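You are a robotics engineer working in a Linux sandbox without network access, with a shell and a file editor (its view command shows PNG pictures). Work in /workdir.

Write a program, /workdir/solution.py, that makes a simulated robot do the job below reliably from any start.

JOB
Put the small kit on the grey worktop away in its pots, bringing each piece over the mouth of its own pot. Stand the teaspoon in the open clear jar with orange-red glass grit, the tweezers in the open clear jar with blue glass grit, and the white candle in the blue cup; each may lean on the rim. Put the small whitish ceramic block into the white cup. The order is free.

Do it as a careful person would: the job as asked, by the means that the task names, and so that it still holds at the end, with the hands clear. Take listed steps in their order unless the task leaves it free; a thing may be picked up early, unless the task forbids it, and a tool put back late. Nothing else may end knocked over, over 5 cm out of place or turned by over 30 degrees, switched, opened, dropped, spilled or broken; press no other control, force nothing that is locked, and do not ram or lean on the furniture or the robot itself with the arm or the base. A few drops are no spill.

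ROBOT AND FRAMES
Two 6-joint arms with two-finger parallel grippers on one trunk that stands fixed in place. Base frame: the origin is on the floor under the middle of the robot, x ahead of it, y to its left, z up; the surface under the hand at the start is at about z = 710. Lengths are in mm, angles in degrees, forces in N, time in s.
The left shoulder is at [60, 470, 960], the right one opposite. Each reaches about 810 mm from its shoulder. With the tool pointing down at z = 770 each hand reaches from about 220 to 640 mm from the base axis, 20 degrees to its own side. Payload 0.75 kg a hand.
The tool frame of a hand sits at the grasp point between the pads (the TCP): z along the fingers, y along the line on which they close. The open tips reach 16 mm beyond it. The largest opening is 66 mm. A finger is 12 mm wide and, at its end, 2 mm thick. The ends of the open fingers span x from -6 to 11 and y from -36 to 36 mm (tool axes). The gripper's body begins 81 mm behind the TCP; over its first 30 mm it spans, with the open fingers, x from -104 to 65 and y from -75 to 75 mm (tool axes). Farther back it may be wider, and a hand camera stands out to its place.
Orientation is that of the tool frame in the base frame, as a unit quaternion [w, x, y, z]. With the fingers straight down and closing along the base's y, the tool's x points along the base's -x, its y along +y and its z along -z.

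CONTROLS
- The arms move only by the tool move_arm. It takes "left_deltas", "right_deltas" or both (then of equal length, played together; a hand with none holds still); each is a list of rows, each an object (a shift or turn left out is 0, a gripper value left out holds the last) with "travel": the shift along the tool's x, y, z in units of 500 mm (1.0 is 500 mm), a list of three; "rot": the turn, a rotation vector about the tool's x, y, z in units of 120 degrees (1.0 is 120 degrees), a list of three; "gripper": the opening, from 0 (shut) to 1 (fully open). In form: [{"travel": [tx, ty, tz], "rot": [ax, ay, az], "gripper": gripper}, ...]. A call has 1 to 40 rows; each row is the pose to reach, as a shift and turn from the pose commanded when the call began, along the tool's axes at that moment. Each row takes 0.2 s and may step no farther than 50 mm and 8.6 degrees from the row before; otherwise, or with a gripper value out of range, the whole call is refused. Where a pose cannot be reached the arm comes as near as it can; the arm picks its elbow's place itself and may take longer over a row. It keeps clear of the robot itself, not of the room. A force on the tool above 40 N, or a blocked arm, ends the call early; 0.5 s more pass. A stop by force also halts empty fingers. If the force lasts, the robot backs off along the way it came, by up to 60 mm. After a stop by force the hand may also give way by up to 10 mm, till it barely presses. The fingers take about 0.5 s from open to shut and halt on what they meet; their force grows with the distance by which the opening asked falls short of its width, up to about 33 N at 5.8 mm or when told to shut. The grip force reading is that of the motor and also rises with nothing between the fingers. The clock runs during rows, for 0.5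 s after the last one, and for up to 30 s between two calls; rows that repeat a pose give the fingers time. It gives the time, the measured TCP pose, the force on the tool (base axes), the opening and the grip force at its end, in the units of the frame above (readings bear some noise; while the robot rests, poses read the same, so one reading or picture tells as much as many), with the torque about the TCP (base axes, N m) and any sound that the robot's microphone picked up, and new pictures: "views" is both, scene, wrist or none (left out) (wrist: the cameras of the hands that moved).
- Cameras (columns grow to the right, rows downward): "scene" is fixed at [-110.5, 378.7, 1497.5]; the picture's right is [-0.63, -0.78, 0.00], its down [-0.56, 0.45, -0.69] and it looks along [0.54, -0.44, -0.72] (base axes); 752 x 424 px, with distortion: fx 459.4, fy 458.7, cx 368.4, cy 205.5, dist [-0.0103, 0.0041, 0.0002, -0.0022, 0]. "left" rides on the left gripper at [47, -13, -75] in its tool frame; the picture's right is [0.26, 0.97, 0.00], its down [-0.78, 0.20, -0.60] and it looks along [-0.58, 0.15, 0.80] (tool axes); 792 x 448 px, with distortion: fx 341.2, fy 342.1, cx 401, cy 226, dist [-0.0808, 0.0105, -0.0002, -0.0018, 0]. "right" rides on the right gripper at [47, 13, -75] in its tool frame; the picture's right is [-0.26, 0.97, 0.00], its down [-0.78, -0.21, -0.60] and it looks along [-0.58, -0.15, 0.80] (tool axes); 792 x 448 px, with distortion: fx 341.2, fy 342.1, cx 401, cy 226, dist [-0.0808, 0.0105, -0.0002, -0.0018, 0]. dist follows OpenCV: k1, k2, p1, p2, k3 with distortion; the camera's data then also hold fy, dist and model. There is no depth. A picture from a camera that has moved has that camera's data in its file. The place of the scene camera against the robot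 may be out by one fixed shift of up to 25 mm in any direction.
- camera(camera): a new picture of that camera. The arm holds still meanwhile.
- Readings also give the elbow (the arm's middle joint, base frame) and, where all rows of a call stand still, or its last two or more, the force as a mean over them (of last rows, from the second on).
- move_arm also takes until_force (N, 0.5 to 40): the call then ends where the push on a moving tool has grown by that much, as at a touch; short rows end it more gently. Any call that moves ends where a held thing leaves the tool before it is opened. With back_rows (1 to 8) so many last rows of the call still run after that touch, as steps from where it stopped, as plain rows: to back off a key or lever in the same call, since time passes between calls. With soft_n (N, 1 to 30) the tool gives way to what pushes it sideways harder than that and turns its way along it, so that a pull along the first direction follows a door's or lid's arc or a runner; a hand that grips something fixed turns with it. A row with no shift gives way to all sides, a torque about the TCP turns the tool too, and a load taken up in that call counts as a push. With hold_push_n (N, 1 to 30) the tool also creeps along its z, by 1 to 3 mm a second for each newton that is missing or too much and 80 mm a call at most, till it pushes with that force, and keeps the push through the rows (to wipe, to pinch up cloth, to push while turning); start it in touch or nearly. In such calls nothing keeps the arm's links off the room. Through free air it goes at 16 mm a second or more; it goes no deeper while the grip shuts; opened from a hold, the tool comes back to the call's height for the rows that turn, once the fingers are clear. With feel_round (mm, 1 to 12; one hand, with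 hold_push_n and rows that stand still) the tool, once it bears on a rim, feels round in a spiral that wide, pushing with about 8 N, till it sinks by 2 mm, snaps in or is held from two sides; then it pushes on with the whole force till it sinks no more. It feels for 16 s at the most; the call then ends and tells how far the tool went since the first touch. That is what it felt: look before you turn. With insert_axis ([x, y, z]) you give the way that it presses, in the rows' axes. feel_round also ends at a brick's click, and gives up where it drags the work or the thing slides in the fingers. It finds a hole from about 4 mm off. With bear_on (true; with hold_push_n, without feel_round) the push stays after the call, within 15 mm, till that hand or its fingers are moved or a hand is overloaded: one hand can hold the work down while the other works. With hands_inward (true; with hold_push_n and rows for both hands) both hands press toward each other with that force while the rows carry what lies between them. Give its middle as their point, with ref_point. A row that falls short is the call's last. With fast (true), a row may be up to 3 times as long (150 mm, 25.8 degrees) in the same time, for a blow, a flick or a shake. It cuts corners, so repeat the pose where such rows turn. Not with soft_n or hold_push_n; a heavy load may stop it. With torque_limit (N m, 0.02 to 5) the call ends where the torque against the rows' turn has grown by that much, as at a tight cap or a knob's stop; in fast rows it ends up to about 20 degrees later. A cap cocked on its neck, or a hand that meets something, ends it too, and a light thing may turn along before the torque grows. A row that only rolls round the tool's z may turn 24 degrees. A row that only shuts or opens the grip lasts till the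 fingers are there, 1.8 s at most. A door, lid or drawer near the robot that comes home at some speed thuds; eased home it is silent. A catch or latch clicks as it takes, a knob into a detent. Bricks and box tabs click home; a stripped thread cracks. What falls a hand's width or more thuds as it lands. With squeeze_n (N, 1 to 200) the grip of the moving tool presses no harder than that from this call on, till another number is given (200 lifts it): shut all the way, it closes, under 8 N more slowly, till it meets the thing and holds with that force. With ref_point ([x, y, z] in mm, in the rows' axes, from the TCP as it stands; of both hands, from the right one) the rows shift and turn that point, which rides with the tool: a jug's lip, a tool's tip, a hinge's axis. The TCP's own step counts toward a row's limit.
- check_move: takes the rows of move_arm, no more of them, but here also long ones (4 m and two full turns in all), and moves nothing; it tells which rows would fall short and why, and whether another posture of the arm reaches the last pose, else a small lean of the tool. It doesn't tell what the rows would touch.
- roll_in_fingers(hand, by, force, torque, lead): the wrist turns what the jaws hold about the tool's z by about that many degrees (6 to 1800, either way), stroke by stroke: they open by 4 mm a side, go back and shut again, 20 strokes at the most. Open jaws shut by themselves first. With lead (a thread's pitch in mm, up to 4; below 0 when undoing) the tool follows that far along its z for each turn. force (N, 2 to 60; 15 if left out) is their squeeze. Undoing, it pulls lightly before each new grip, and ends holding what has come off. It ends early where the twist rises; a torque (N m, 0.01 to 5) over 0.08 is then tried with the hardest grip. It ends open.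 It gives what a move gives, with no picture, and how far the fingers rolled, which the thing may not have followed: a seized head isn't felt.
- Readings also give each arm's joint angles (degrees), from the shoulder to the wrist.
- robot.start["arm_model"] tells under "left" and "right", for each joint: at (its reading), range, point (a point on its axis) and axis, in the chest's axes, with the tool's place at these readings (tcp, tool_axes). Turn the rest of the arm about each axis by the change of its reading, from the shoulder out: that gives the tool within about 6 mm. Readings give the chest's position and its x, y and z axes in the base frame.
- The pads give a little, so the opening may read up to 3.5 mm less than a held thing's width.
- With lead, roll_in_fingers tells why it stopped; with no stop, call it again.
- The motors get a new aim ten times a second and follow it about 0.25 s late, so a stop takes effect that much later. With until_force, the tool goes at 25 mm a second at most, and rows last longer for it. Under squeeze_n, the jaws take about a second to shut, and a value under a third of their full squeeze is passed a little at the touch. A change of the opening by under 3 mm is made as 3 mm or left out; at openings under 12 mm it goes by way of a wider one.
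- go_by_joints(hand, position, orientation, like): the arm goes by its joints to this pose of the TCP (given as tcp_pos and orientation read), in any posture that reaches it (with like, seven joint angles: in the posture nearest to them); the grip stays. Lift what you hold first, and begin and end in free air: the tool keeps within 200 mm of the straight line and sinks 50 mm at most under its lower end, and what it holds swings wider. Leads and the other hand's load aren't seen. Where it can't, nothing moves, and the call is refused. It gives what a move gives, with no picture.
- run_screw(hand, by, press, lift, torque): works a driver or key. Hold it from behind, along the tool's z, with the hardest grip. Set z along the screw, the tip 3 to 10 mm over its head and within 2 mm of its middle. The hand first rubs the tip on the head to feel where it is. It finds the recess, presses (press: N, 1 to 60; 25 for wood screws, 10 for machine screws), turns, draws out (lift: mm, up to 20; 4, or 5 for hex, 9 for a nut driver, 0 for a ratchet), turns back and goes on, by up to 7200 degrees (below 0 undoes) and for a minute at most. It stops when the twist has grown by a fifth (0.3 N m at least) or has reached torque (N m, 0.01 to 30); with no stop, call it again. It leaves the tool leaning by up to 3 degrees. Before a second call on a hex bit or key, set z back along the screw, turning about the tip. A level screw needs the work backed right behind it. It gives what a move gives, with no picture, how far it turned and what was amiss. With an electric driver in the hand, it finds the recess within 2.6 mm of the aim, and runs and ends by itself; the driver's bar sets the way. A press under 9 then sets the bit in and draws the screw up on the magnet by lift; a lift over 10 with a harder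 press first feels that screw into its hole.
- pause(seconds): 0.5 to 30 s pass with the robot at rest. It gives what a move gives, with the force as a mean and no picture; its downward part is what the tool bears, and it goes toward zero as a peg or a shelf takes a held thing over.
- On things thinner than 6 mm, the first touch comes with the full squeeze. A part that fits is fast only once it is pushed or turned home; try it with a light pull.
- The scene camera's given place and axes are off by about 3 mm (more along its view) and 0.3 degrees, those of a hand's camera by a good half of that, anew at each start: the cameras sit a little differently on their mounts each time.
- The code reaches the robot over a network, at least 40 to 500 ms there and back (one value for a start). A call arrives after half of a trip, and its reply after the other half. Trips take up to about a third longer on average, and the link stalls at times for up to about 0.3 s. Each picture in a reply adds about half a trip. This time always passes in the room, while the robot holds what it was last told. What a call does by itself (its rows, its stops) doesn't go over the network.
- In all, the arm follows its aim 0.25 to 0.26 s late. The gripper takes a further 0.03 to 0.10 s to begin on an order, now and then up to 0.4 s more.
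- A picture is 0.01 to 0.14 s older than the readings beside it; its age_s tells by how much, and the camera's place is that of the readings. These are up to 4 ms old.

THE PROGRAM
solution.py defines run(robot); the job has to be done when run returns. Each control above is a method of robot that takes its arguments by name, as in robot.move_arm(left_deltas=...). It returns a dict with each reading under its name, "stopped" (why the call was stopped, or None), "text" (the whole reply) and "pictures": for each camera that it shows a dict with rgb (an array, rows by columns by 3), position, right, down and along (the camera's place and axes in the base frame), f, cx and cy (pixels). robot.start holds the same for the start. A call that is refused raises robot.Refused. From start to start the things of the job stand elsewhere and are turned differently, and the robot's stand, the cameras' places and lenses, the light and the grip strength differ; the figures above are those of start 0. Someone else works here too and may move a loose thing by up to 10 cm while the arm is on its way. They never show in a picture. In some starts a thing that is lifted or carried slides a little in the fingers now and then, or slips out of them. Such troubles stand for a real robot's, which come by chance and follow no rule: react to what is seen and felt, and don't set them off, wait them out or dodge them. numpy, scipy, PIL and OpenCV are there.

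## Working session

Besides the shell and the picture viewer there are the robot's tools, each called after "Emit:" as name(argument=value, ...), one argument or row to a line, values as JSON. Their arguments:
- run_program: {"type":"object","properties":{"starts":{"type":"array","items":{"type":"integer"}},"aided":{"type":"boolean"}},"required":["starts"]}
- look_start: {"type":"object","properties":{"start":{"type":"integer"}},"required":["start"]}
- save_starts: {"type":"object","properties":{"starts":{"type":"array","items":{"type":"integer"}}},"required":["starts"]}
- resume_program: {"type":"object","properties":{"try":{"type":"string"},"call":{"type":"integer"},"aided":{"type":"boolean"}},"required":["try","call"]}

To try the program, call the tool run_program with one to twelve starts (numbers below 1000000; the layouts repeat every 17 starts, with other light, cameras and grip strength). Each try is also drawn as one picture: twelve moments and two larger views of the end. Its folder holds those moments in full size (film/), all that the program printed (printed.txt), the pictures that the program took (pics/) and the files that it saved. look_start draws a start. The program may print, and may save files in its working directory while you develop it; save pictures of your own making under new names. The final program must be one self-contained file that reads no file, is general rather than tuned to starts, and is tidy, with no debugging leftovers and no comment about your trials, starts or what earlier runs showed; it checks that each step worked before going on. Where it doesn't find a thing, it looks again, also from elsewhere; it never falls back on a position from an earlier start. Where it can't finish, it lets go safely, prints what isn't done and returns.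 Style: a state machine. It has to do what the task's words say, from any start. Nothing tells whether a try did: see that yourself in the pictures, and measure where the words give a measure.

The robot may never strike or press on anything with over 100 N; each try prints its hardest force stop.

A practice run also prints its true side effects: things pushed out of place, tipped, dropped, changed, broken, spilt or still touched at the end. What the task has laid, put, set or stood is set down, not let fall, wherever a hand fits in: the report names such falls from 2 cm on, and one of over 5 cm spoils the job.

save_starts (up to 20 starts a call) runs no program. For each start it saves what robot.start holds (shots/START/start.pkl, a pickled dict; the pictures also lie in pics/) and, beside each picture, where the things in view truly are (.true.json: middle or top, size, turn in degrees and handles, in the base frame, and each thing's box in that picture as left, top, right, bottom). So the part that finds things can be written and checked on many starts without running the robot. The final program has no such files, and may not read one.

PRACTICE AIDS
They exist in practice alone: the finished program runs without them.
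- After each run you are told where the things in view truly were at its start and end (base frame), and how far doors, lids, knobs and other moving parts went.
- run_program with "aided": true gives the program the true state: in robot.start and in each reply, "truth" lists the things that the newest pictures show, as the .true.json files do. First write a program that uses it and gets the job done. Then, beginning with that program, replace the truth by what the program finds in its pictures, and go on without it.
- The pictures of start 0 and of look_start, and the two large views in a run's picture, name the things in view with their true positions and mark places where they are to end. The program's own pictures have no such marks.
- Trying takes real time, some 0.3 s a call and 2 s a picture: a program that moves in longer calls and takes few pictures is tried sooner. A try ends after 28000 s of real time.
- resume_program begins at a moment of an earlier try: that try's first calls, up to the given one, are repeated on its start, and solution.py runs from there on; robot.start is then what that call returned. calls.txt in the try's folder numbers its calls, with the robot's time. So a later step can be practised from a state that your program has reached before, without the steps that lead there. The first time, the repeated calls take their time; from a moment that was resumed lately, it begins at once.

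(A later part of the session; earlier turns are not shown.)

View /workdir/view/sc0.png

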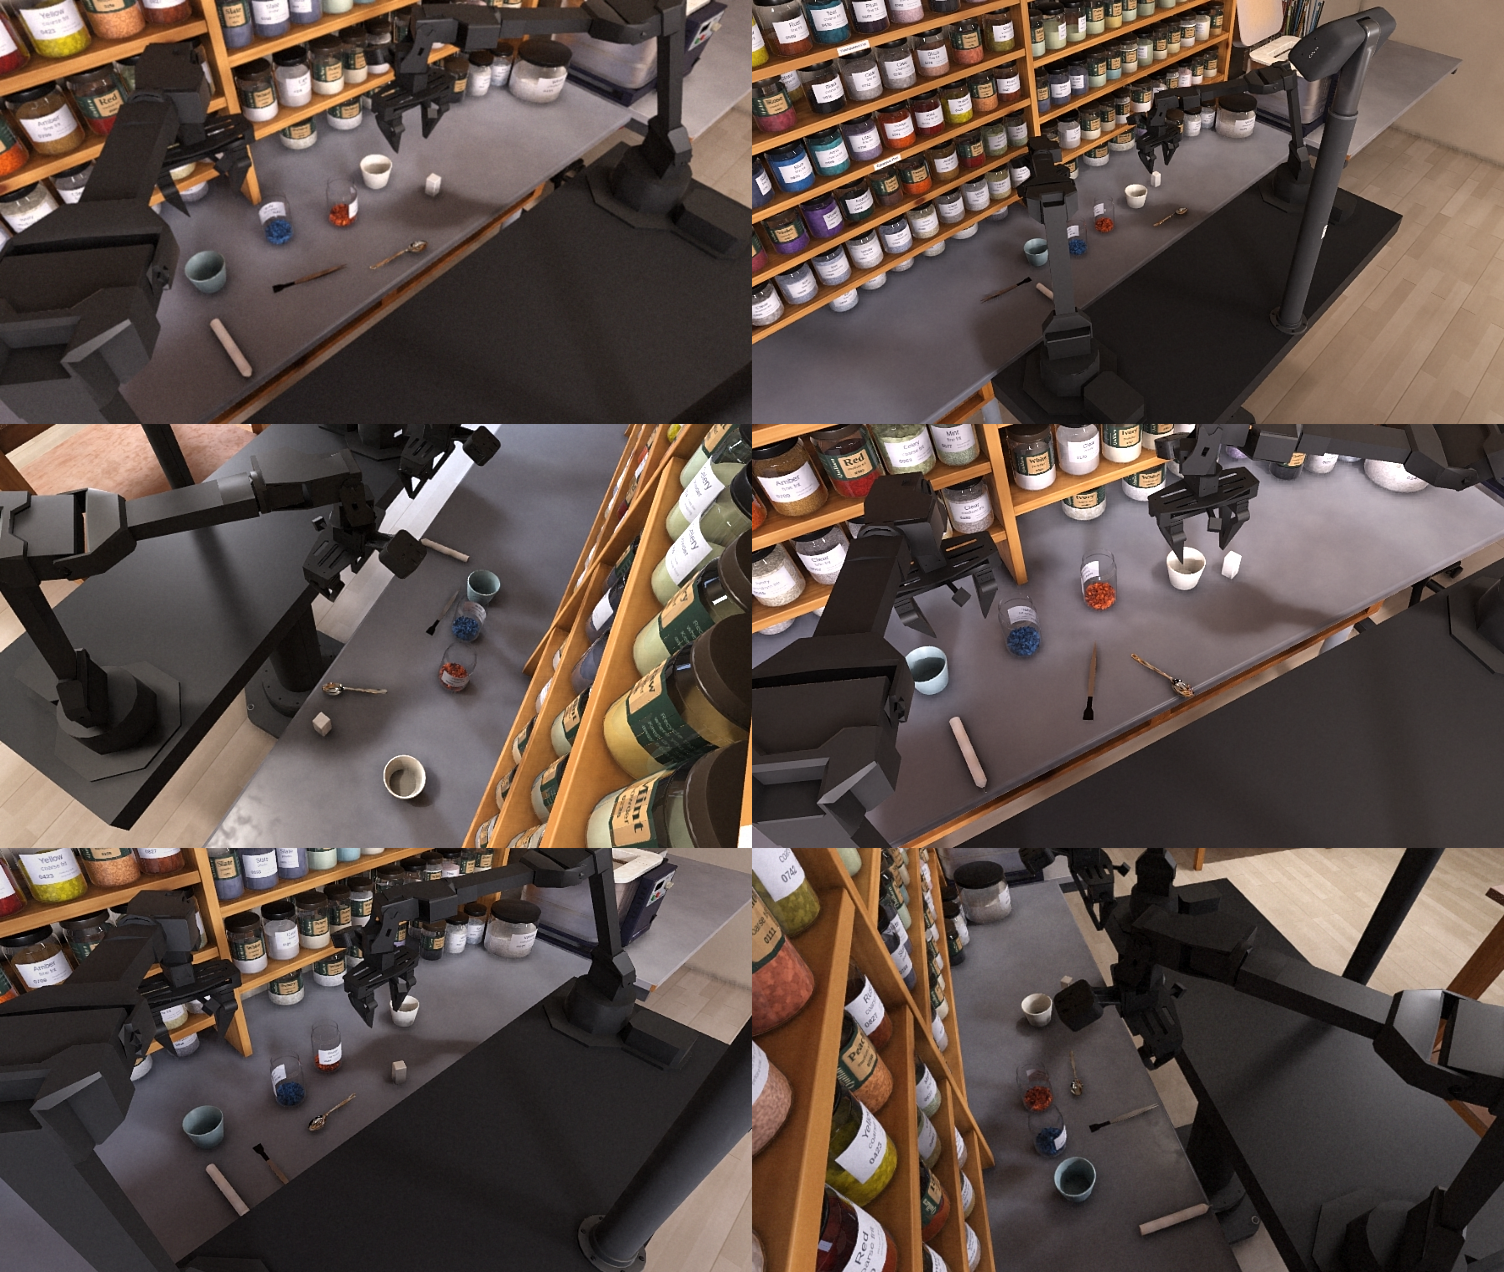

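View /workdir/view/sc1.png

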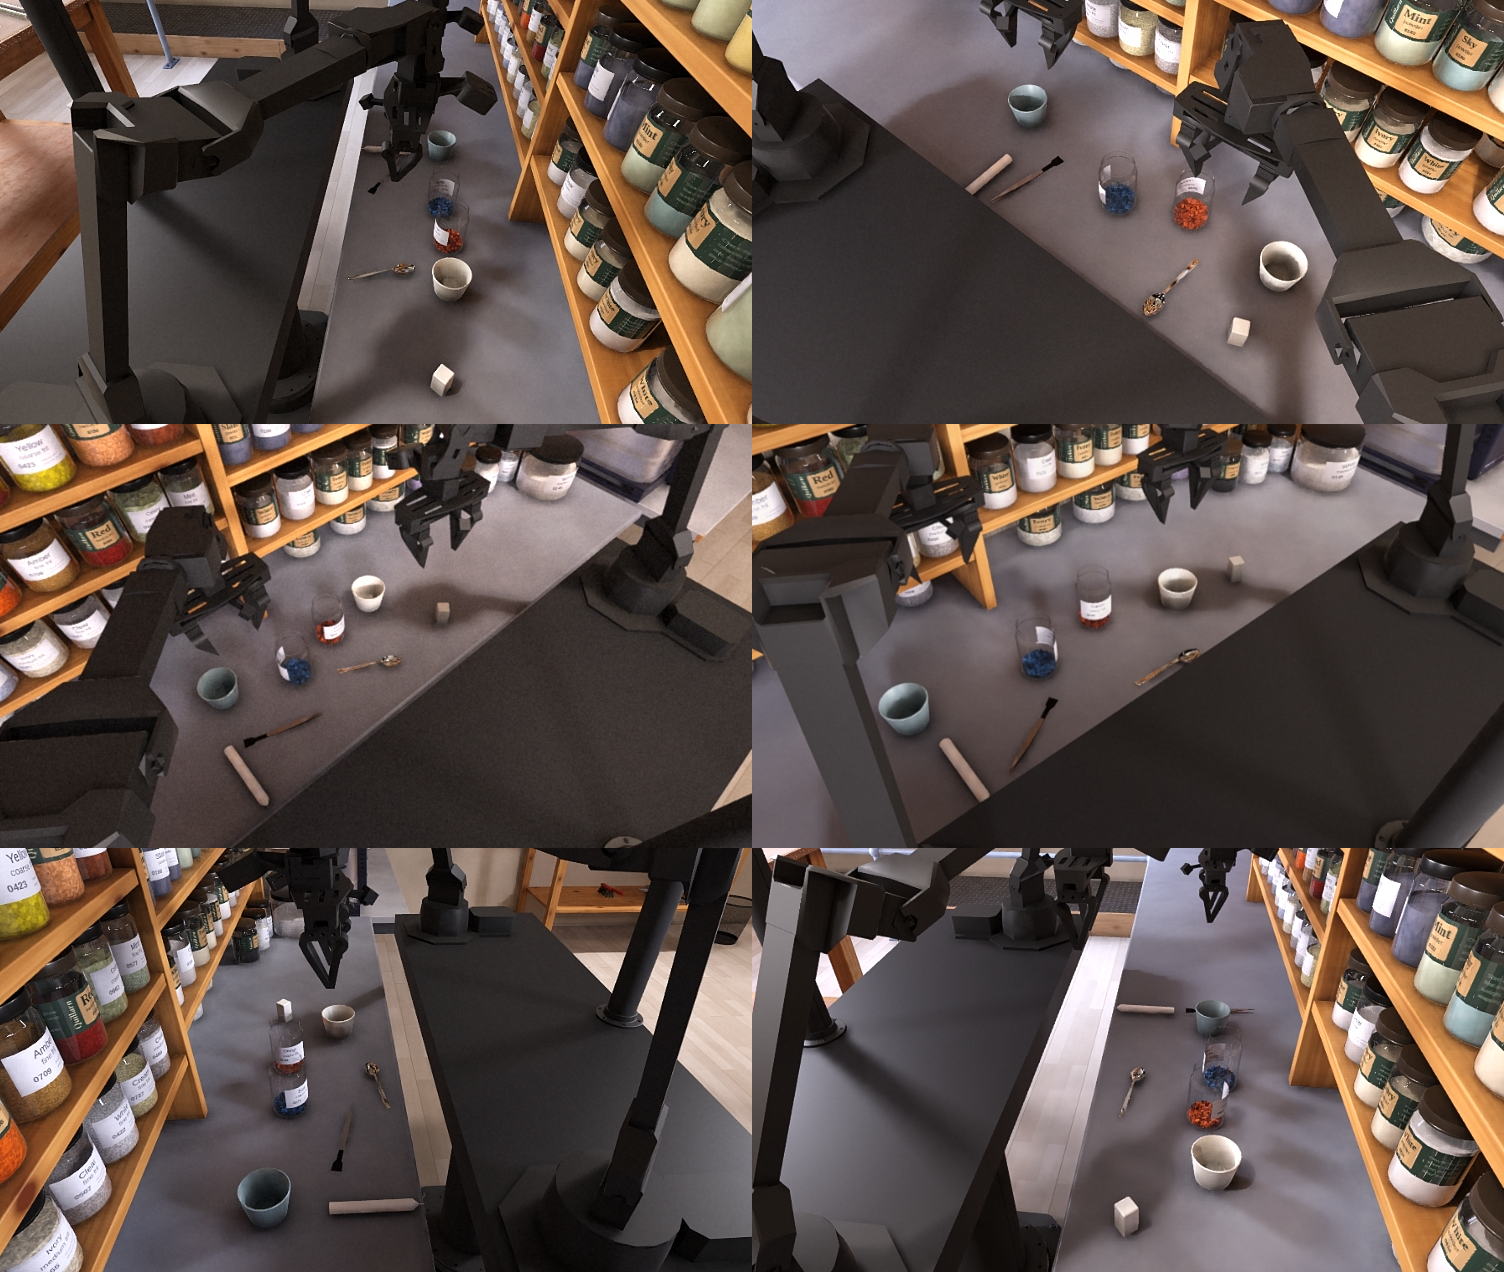

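View /workdir/view/sc2.png

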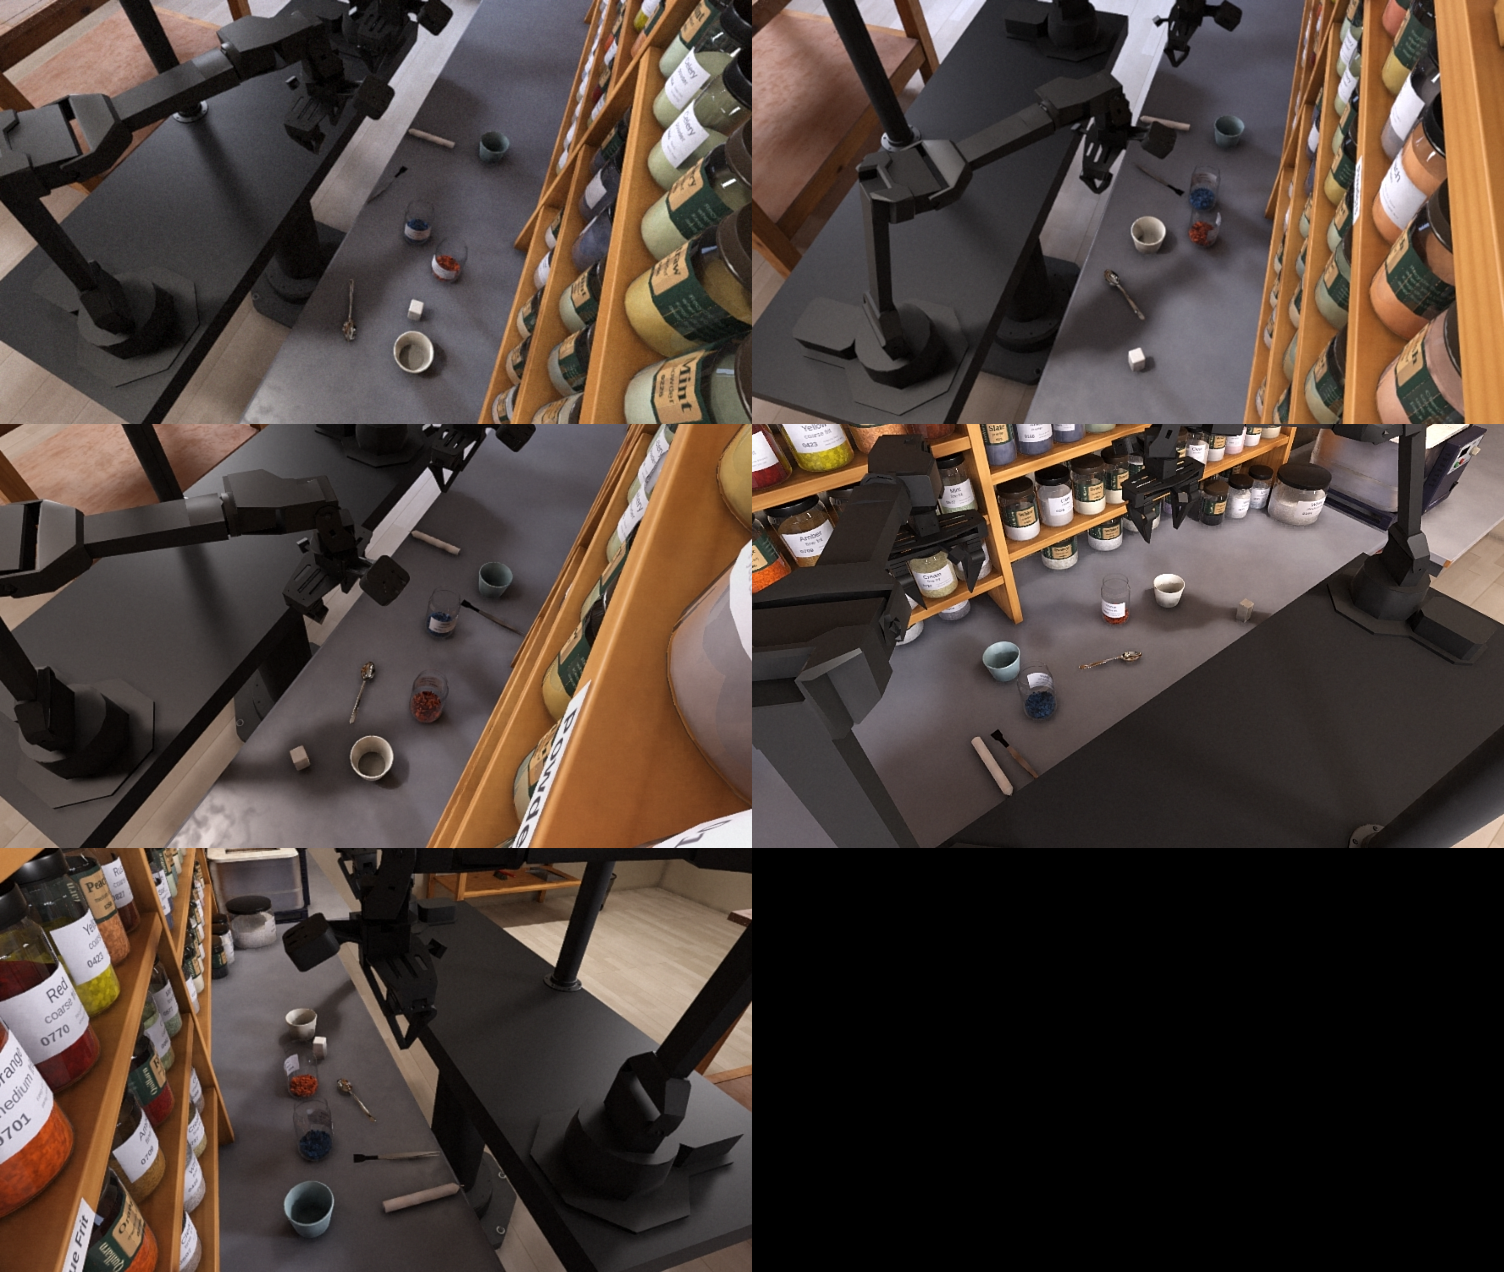

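```bash
cd /workdir; python3 -c "
import cv2,numpy as np
for k,ss in enumerate([(1,2,3),(4,7,11),(12,14,15)]):
    rows=[np.hstack([cv2.imread(f'shots/{s}/pics/000_{c}.png') for c in ('right','left')]) for s in ss]
    cv2.imwrite(f'view/w{k}.png',np.vstack(rows))
"; python3 -c "
import pickle,numpy as np
for s in range(17):
    d=pickle.load(open(f'/workdir/shots/{s}/start.pkl','rb'))
    p=d['pictures']['left']; print(s,p['f'],p['fy'],p['cx'],p['cy'],p['dist'],d['pictures']['right']['f'],d['left_gripper_width'],d['left_ft_force'])
"
```

```text
0 341.2 342.1 401.0 226.0 [-0.0808  0.0105 -0.0002 -0.0018  0.    ] 341.2 65.9 [0.8, 0.4, 0.8]
1 341.2 342.1 401.0 226.0 [-0.0808  0.0105 -0.0002 -0.0018  0.    ] 341.2 66.1 [-0.5, -0.6, 0.5]
2 341.2 342.1 401.0 226.0 [-0.0808  0.0105 -0.0002 -0.0018  0.    ] 341.2 66.0 [-0.2, 0.2, 0.9]
3 341.2 342.1 401.0 226.0 [-0.0808  0.0105 -0.0002 -0.0018  0.    ] 341.2 65.9 [0.3, 0.6, -0.1]
4 341.2 342.1 401.0 226.0 [-0.0808  0.0105 -0.0002 -0.0018  0.    ] 341.2 66.0 [-0.1, -0.3, 0.3]
5 341.2 342.1 401.0 226.0 [-0.0808  0.0105 -0.0002 -0.0018  0.    ] 341.2 66.0 [0.3, 1.1, 0.7]
6 341.2 342.1 401.0 226.0 [-0.0808  0.0105 -0.0002 -0.0018  0.    ] 341.2 66.0 [-1.1, 0.7, 0.1]
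7 341.2 342.1 401.0 226.0 [-0.0808  0.0105 -0.0002 -0.0018  0.    ] 341.2 66.0 [-0.3, -0.5, -0.5]
8 341.2 342.1 401.0 226.0 [-0.0808  0.0105 -0.0002 -0.0018  0.    ] 341.2 66.0 [0.7, -0.1, -1.0]
9 341.2 342.1 401.0 226.0 [-0.0808  0.0105 -0.0002 -0.0018  0.    ] 341.2 66.0 [-0.7, 0.2, -1.0]
10 341.2 342.1 401.0 226.0 [-0.0808  0.0105 -0.0002 -0.0018  0.    ] 341.2 65.9 [0.5, 0.2, 0.4]
11 341.2 342.1 401.0 226.0 [-0.0808  0.0105 -0.0002 -0.0018  0.    ] 341.2 65.9 [-0.9, 0.6, -1.1]
12 341.2 342.1 401.0 226.0 [-0.0808  0.0105 -0.0002 -0.0018  0.    ] 341.2 65.9 [0.3, -0.1, 0.9]
13 341.2 342.1 401.0 226.0 [-0.0808  0.0105 -0.0002 -0.0018  0.    ] 341.2 66.0 [0.9, 0.2, -0.1]
14 341.2 342.1 401.0 226.0 [-0.0808  0.0105 -0.0002 -0.0018  0.    ] 341.2 66.0 [-0.3, -0.3, -0.4]
15 341.2 342.1 401.0 226.0 [-0.0808  0.0105 -0.0002 -0.0018  0.    ] 341.2 66.0 [0.2, -1.1, 1.2]
16 341.2 342.1 401.0 226.0 [-0.0808  0.0105 -0.0002 -0.0018  0.    ] 341.2 65.9 [-0.4, 0.9, 0.4]
```

View /workdir/view/w0.png

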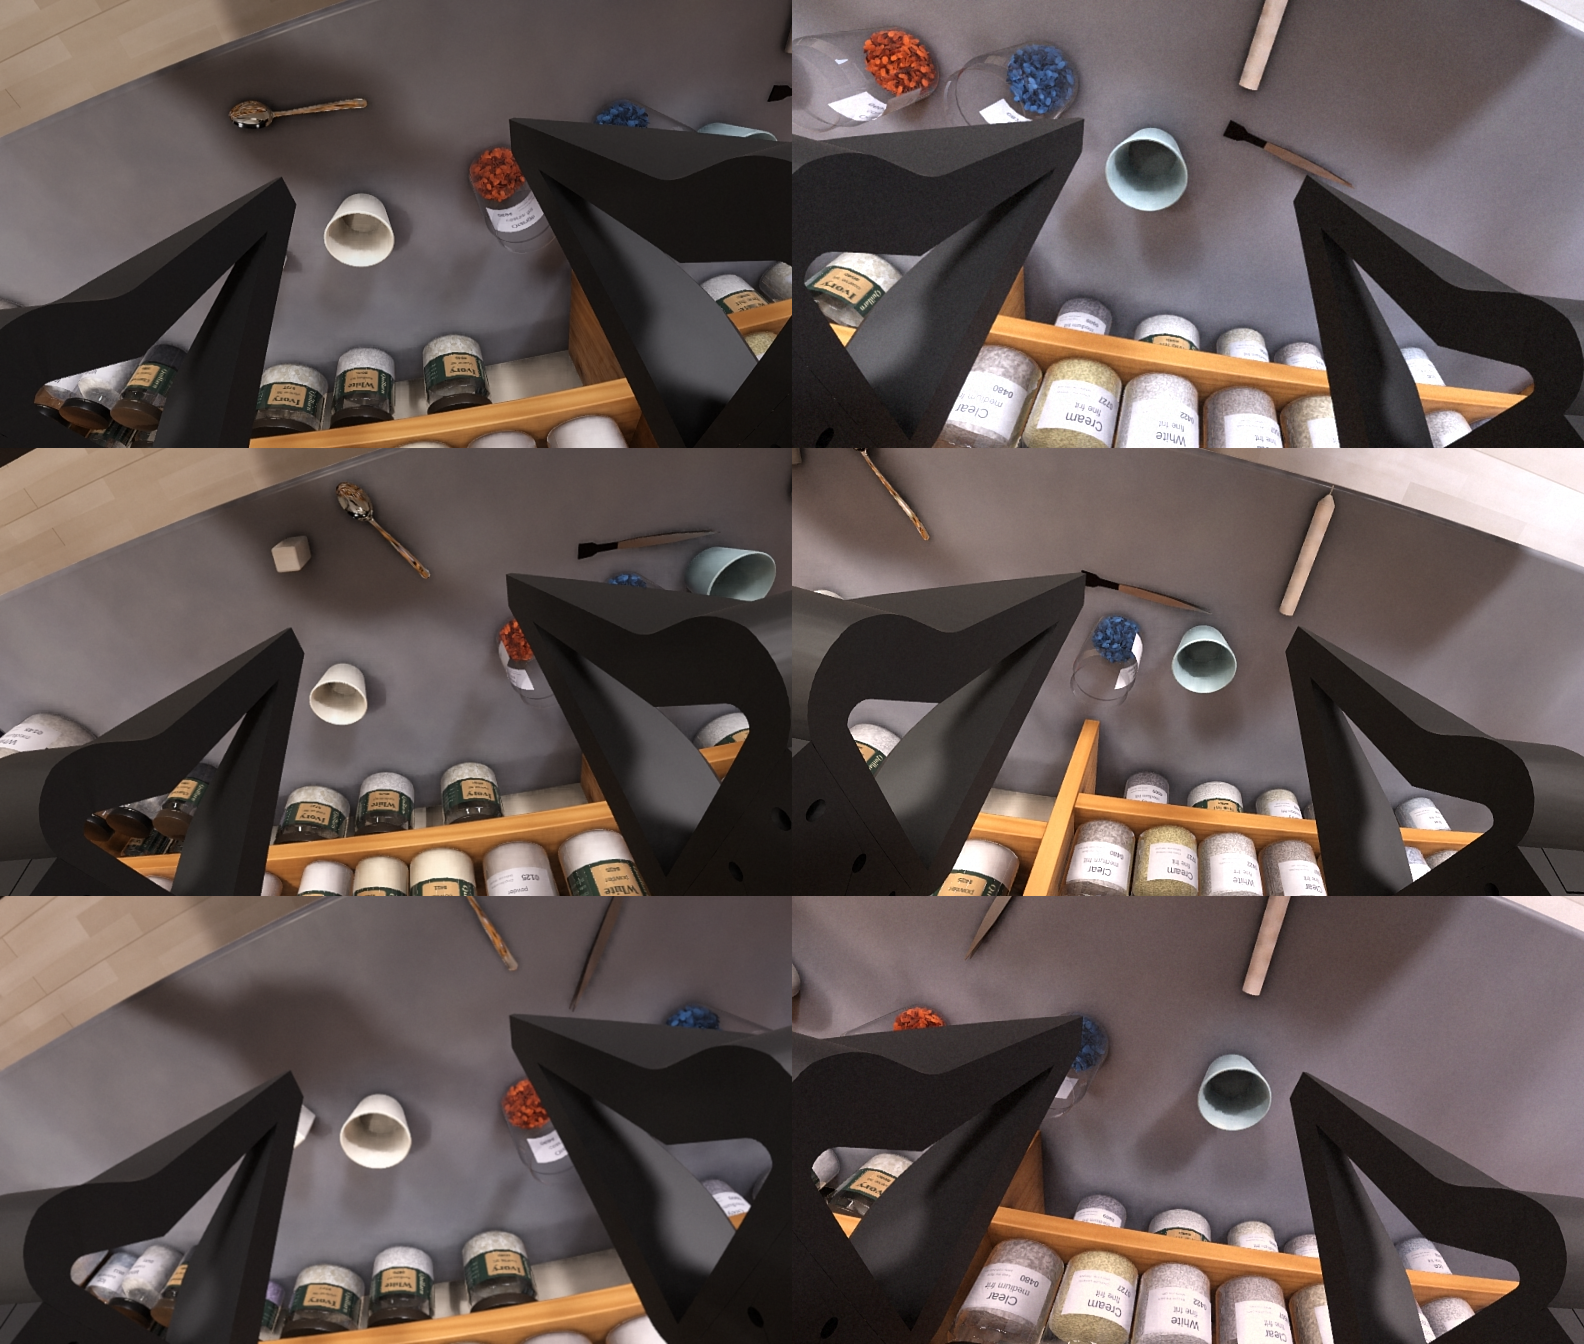

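View /workdir/view/w1.png

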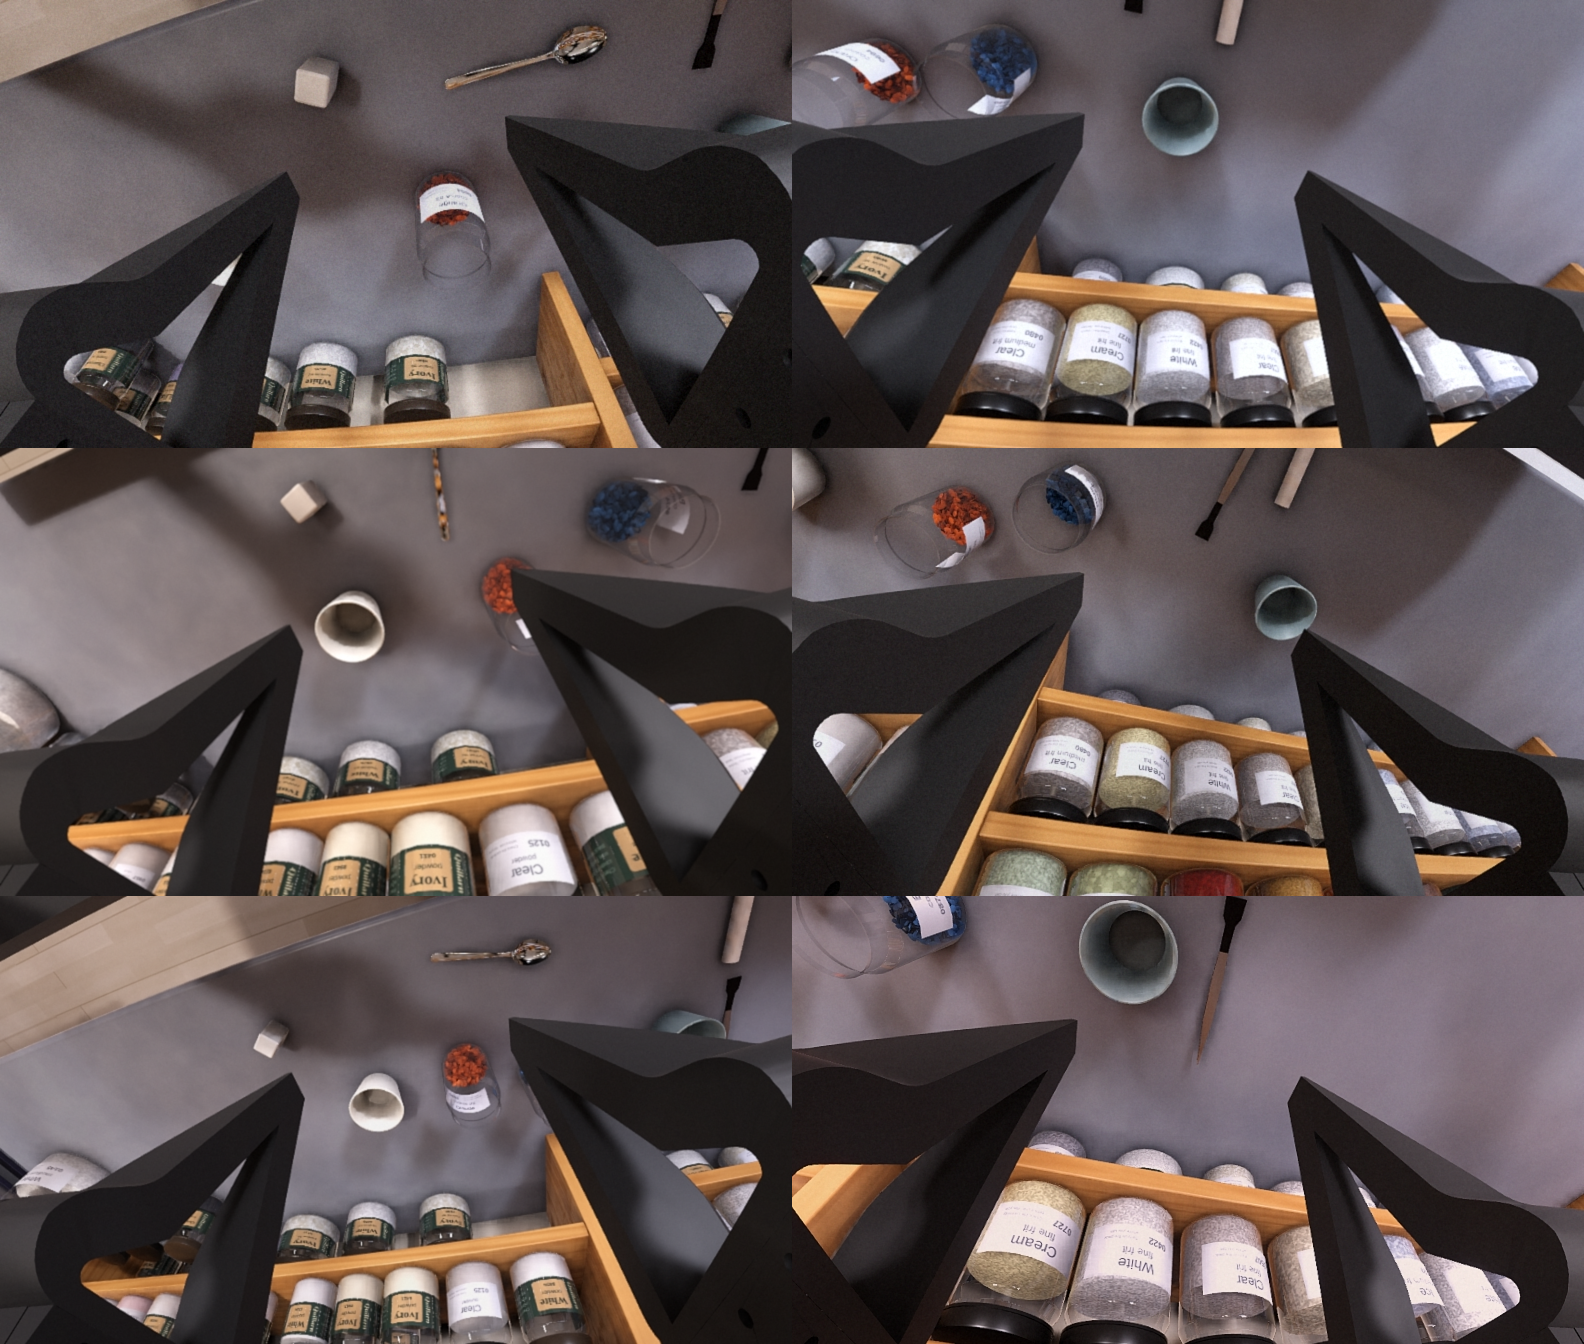

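```bash
cd /workdir; cat > tools/common.py <<'E'
import json,pickle,glob,os,numpy as np,cv2
def camR(p): return np.array([p['right'],p['down'],p['along']],float)
def K(p): return np.array([[p['f'],0,p['cx']],[0,p.get('fy',p['f']),p['cy']],[0,0,1.]])
def proj(p,X,R=None,c=None):
    R=camR(p) if R is None else R; c=np.array(p['position']) if c is None else c
    Y=(np.asarray(X,float)-c)@R.T
    x,y=Y[...,0]/Y[...,2],Y[...,1]/Y[...,2]
    k1,k2,p1,p2,k3=p['dist']; r2=x*x+y*y; g=1+k1*r2+k2*r2*r2
    return np.stack([(x*g+2*p1*x*y+p2*(r2+2*x*x))*p['f']+p['cx'],(y*g+p1*(r2+2*y*y)+2*p2*x*y)*p['fy']+p['cy']],-1)
def ray(p,uv):
    n=cv2.undistortPoints(np.array(uv,float).reshape(-1,1,2),K(p),np.array(p['dist'],float)).reshape(-1,2)
    d=np.c_[n,np.ones(len(n))]@camR(p); return d/np.linalg.norm(d,axis=1,keepdims=True)
def onz(p,uv,z):
    d=ray(p,uv); c=np.array(p['position']); return c+d*((z-c[2])/d[:,2])[:,None]
def start(s): return pickle.load(open(f'/workdir/shots/{s}/start.pkl','rb'))
def tri(obs):
    A=np.zeros((3,3));b=np.zeros(3)
    for p,uv in obs:
        d=ray(p,[uv])[0];M=np.eye(3)-np.outer(d,d);A+=M;b+=M@np.array(p['position'])
    return np.linalg.solve(A,b)
E
cat > /tmp/a.py <<'E'
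import sys; sys.path.insert(0,'/workdir/tools')
from common import *
S={s:start(s)['pictures']['scene'] for s in range(17)}
# plate front right corner (top)
print(tri([(S[2],(122,818-424)),(S[12],(131,424)),(S[10],(395,914-848)),(S[8],(644,518-424))]))
print(tri([(S[2],(122,818-424)),(S[10],(395,914-848))]))
for z in (820,833,850):
    print(z,onz(S[0],[(245,422),(600,165)],z)[:,:2],onz(S[7],[(965-752,190),(1265-752,420)],z)[:,:2].round(),onz(S[7],[(818-752,79)],z).round(),onz(S[10],[(395,66),(452,310)],z).round())
# table edge, shelf foot
print('edge s0',onz(S[0],[(215,422),(600,155)],710).round(), 'divider foot',onz(S[0],[(257,207)],710).round())
print('divider foot s3',onz(S[3],[(1022-752,583-424)],710).round(),' s4',onz(S[4],[(247,1055-848)],710).round(),' s10',onz(S[10],[(205,1117-848)],710).round(),' s11',onz(S[11],[(1291-752,1084-848)],710).round())
ims=[]
for s in (0,10,11,7):
    p=S[s]; im=cv2.resize(p['rgb'][...,::-1].copy(),None,fx=1,fy=1)
    ox={0:0,10:-50,11:0,7:-100}[s]
    for x,z,col in ((275+ox,710,(0,255,0)),(645+ox,710,(0,255,255)),(645+ox,860,(0,255,255)),(645+ox,1008,(0,255,255)),(190,833,(0,0,255))):
        P=np.array([[x,y,z] for y in np.linspace(-400,400,30)])
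        cv2.polylines(im,[proj(p,P).round().astype(np.int32)],False,col,1)
    ims.append(im)
cv2.imwrite('/workdir/view/a.png',np.vstack([np.hstack(ims[:2]),np.hstack(ims[2:])]))
E
python3 /tmp/a.py
```

```text
[ 173.53525717 -611.27707942  856.17163164]
[ 179.42747382 -600.44876811  838.29113699]
820 [[ 176.34174945  369.28722913]
 [ 166.19791073 -517.90880634]] [[ 186.  214.]
 [ 183. -357.]] [[185. 620. 820.]] [[ 164. -664.  820.]
 [ 191.  325.  820.]]
833 [[ 170.83777492  369.46784319]
 [ 160.88857813 -500.70450452]] [[ 181.  205.]
 [ 179. -356.]] [[180. 604. 833.]] [[ 169. -627.  833.]
 [ 195.  336.  833.]]
850 [[ 163.64026977  369.7040308 ]
 [ 153.94560472 -478.20657137]] [[ 175.  193.]
 [ 173. -355.]] [[175. 583. 850.]] [[ 175. -579.  850.]
 [ 200.  351.  850.]]
edge s0 [[ 254.  406.  710.]
 [ 234. -700.  710.]] divider foot [[641. 109. 710.]]
divider foot s3 [[662. 143. 710.]]  s4 [[636. 109. 710.]]  s10 [[602. 102. 710.]]  s11 [[649. 117. 710.]]
```

View /workdir/view/a.png

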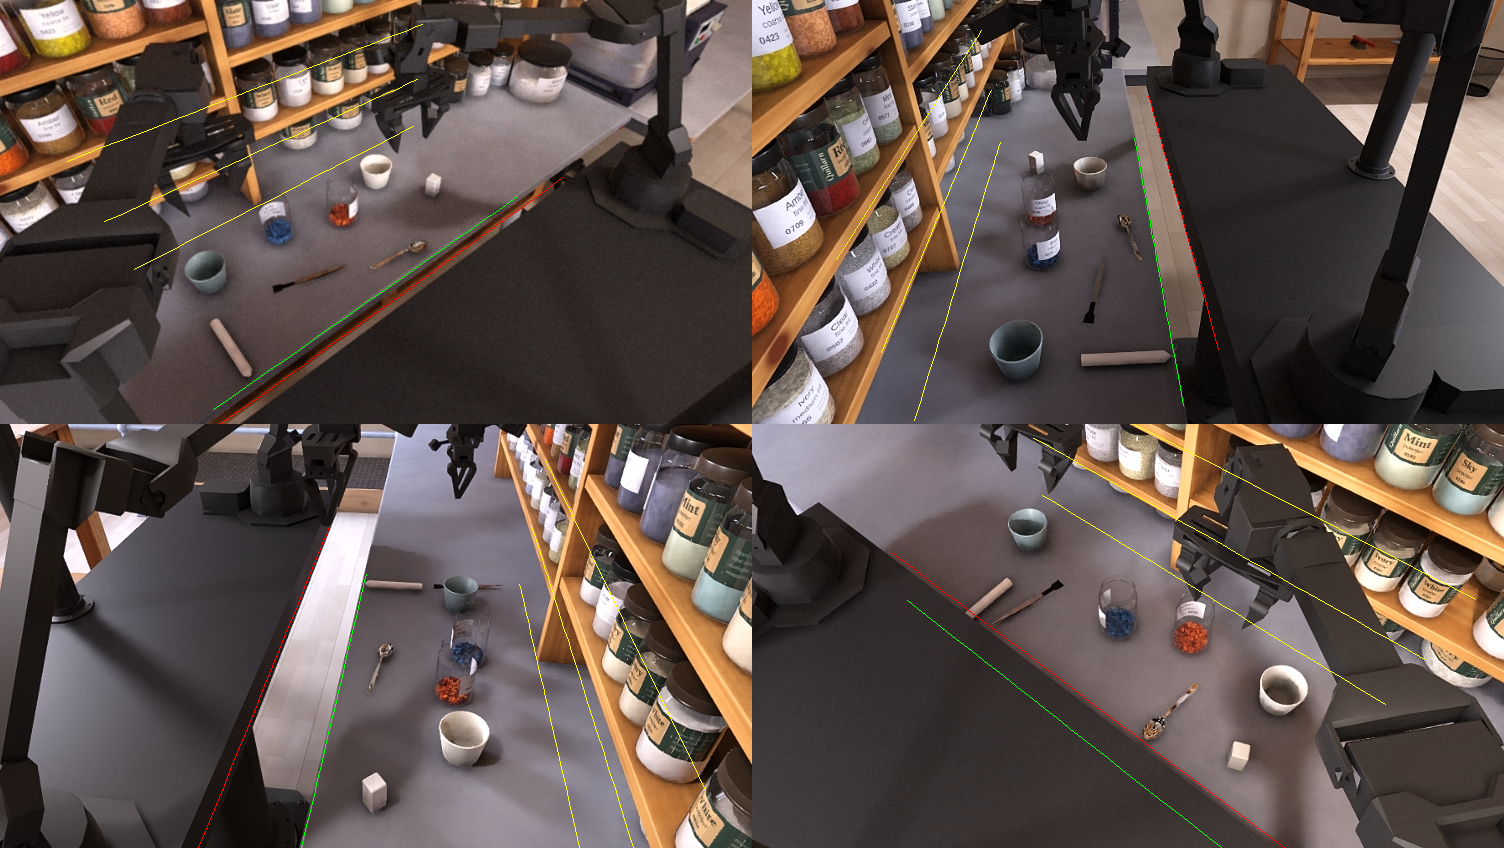

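```bash
cd /workdir
cat > solution.py <<'E'
import numpy as np, pickle, time
from scipy.spatial.transform import Rotation as Ro
def q2R(q): return Ro.from_quat([q[1],q[2],q[3],q[0]]).as_matrix()
def R2q(R):
    x,y,z,w=Ro.from_matrix(R).as_quat(); return [float(w),float(x),float(y),float(z)]
DOWN=np.diag([-1.,1,-1])
def rot(ax,d): return Ro.from_euler(ax,d,degrees=True).as_matrix()
def run(robot):
    log=[('start',None,robot.start)]
    def call(name,**k):
        try: r=getattr(robot,name)(**k)
        except robot.Refused as e:
            print('REFUSED',name,k,e); return None
        log.append((name,k,r)); return r
    def cam(h):
        r=call('camera',camera=h); return r
    first=True
    for h,s in (('left',1),('right',-1)):
        poses=[(380,250,960,0,0,0),(380,250,960,0,-25,0),(350,150,930,-40,-10,0),(400,330,930,40,-10,0),
               (360,200,900,-80,0,0),(380,100,950,-45,25,0),(400,250,930,-20,55,0),(420,200,930,-50,65,0),(380,300,900,150,-15,0),(380,280,900,90,0,0),(380,250,960,0,0,0),(300,380,1000,0,0,0)]
        if h=='left':
            r=call('go_by_joints',hand='right',position=[300,-380,1000],orientation=R2q(DOWN))
        for x,y,z,yaw,tilt,_ in poses:
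            R=rot('z',yaw*s)@rot('y',-tilt)@DOWN
            r=call('go_by_joints',hand=h,position=[x,y*s,z],orientation=R2q(R))
            if r is None: continue
            if first: print(r['text'])
            e=Ro.from_matrix(q2R(r[h+'_orientation'])@R.T).as_rotvec(degrees=True)
            print(h,(x,y*s,z,yaw,tilt),'t',r['time_s'],'err',np.round(np.array(r[h+'_tcp_pos'])-[x,y*s,z],1),e.round(1),r[h+'_joint angles'],r[h+'_ft_force'])
            c=cam(h)
            if first: print(c['text'][:1500]); print(c.keys())
            first=False
    h='right'
    r=call('go_by_joints',hand=h,position=[380,-250,930],orientation=R2q(DOWN))
    print('base',r[h+'_tcp_pos'],r[h+'_orientation'])
    for d in [(0,0,5),(0,0,5),(0,0,-5),(0,0,-5),(0,0,-5),(5,0,0),(5,0,0),(-5,0,0),(-5,0,0),(0,5,0),(0,5,0),(0,-5,0),(0,-5,0),(0,2,0),(0,2,0),(0,2,0),(0,0,0)]:
        r=call('move_arm',right_deltas=[{'travel':[v/500 for v in d]}]*2)
        print(d,r['time_s'],r[h+'_tcp_pos'],r[h+'_orientation'],r[h+'_ft_force'])
    print(r['text'])
    for g in (0.6,0.4,0.15,0.0):
        r=call('move_arm',right_deltas=[{'gripper':g}],left_deltas=[{'gripper':g}],views='wrist')
        print(g,r['time_s'],r['right_gripper_width'],r['right_grip_force'])
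    r=call('check_move',right_deltas=[{'travel':[0.6,0,0.3]}])
    print(r)
    pickle.dump(log,open('log.pkl','wb'))
E
```

```text
(no output)
```

Emit:
run_program(
  starts=[0],
  aided=true,
)

```text
start 0: the program ran to its end; ended at 78 s after 72 calls; force stops 0; side effects: none; picture: runs/002_start0/film.png
truly, at the start (base frame, mm): teaspoon middle [320.0, -46.0, 717.0], turned -102.0 degrees; jar use orange top [486.0, -21.0, 714.0], turned -41.0 degrees; tweezers middle [394.0, 130.0, 711.0], turned -108.0 degrees; jar use blue top [535.0, 119.0, 714.0], turned 84.0 degrees; spare candle middle [353.0, 330.0, 719.0], turned -90.0 degrees; cup top [514.0, 292.0, 714.0], turned 98.0 degrees; tall kiln post middle [416.0, -239.0, 735.0], turned -169.0 degrees; mixing cup middle [533.0, -159.0, 738.0], turned 73.0 degrees; frit jar middle [486.0, -21.0, 767.0], turned -41.0 degrees; frit stock jar middle [699.0, 310.0, 1065.0], turned -84.0 degrees; frit stock jar middle [704.0, 229.0, 1065.0], turned -82.0 degrees; jar lid middle [700.0, 239.0, 968.0], turned -109.0 degrees; jar lid middle [699.0, 310.0, 1117.0], turned -84.0 degrees; jar lid middle [701.0, 318.0, 968.0], turned -98.0 degrees; frit stock jar middle [693.0, 154.0, 1065.0], turned -104.0 degrees; jar lid middle [704.0, 229.0, 1117.0], turned -82.0 degrees
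truly, at the end (base frame, mm): teaspoon middle [320.0, -46.0, 717.0], turned -102.0 degrees; jar use orange top [486.0, -21.0, 714.0], turned -41.0 degrees; tweezers middle [394.0, 130.0, 711.0], turned -108.0 degrees; jar use blue top [535.0, 119.0, 714.0], turned 84.0 degrees; spare candle middle [353.0, 330.0, 719.0], turned -90.0 degrees; tall kiln post middle [416.0, -239.0, 735.0], turned -169.0 degrees; mixing cup middle [533.0, -159.0, 738.0], turned 73.0 degrees; frit jar middle [486.0, -21.0, 767.0], turned -41.0 degrees; powder stock jar middle [694.0, -221.0, 960.0], turned -89.0 degrees; powder stock jar middle [693.0, -293.0, 960.0], turned -86.0 degrees; jar lid middle [694.0, -221.0, 1012.0], turned -89.0 degrees; jar lid middle [693.0, -293.0, 1012.0], turned -86.0 degrees; powder stock jar middle [698.0, -147.0, 960.0], turned -96.0 degrees; jar lid middle [698.0, -147.0, 1012.0], turned -96.0 degrees; mixing cup middle [514.0, 292.0, 738.0], turned 98.0 degrees; powder stock jar middle [701.0, -407.0, 960.0], turned -92.0 degrees
truly, parts that move: tweezers arm turns from 0 (shut) to 4 (open) degrees: -0 at the start, -0 to -0 on the way, -0 at the end
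3.0 mm and 0.0 degrees; no clear posture reaches the last pose from here)", 'right hand would fall short': "row 1 (row 1: the arm would meet the robot's body; short by 123.0 mm and 0.0 degrees; no clear posture reaches the last pose from here)", 'truth': [{'name': 'teaspoon', 'centre': [320.0, -46.0, 717.0], 'size': [140.0, 29.0, 14.0], 'yaw': -102.0, 'tilt': 0, 'foot_top_z': [710.0, 724.0], 'handles': [[324.0, -27.0, 717.0]]}, {'name': 'jar use orange', 'top': [486.0, -21.0, 714.0], 'size': [40.0, 40.0], 'yaw': -41.0}, {'name': 'tweezers', 'centre': [394.0, 130.0, 711.0], 'size': [159.0, 18.0, 2.0], 'yaw': -108.0, 'tilt': 0, 'foot_top_z': [710.0, 712.0]}, {'name': 'jar use blue', 'top': [535.0, 119.0, 714.0], 'size': [40.0, 40.0], 'yaw': 84.0}, {'name': 'spare candle', 'centre': [353.0, 330.0, 719.0], 'size': [18.0, 18.0, 134.0], 'yaw': -90.0, 'tilt': 90, 'foot_top_z': [709.0, 729.0]}, {'name': 'tall kiln post', 'centre': [416.0, -239.0, 735.0], 'size': [26.0, 26.0, 50.0], 'yaw': -169.0, 'tilt': 0, 'foot_top_z': [710.0, 760.0]}, {'name': 'mixing cup', 'centre': [533.0, -159.0, 738.0], 'size': [76.0, 74.0, 56.0], 'yaw': 73.0, 'tilt': 0, 'foot_top_z': [710.0, 766.0]}, {'name': 'frit jar', 'centre': [486.0, -21.0, 767.0], 'size': [67.0, 67.0, 114.0], 'yaw': -41.0, 'tilt': 0, 'foot_top_z': [710.0, 824.0]}, {'name': 'powder stock jar', 'centre': [694.0, -221.0, 960.0], 'size': [67.0, 67.0, 114.0], 'yaw': -89.0, 'tilt': 0, 'foot_top_z': [903.0, 1017.0]}, {'name': 'powder stock jar', 'centre': [693.0, -293.0, 960.0], 'size': [67.0, 67.0, 114.0], 'yaw': -86.0, 'tilt': 0, 'foot_top_z': [903.0, 1017.0]}, {'name': 'jar lid', 'centre': [694.0, -221.0, 1012.0], 'size': [64.0, 64.0, 14.0], 'yaw': -89.0, 'tilt': 0, 'foot_top_z': [1005.0, 1019.0]}, {'name': 'jar lid', 'centre': [693.0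, -293.0, 1012.0], 'size': [64.0, 64.0, 14.0], 'yaw': -86.0, 'tilt': 0, 'foot_top_z': [1005.0, 1019.0]}, {'name': 'powder stock jar', 'centre': [698.0, -147.0, 960.0], 'size': [77.0, 77.0, 114.0], 'yaw': -96.0, 'tilt': 0, 'foot_top_z': [903.0, 1017.0]}, {'name': 'jar lid', 'centre': [698.0, -147.0, 1012.0], 'size': [74.0, 74.0, 14.0], 'yaw': -96.0, 'tilt': 0, 'foot_top_z': [1005.0, 1019.0]}, {'name': 'mixing cup', 'centre': [514.0, 292.0, 738.0], 'size': [76.0, 74.0, 56.0], 'yaw': 98.0, 'tilt': 0, 'foot_top_z': [710.0, 766.0]}, {'name': 'powder stock jar', 'centre': [701.0, -407.0, 960.0], 'size': [77.0, 77.0, 114.0], 'yaw': -92.0, 'tilt': 0, 'foot_top_z': [903.0, 1017.0]}], 'pictures': {}}
```

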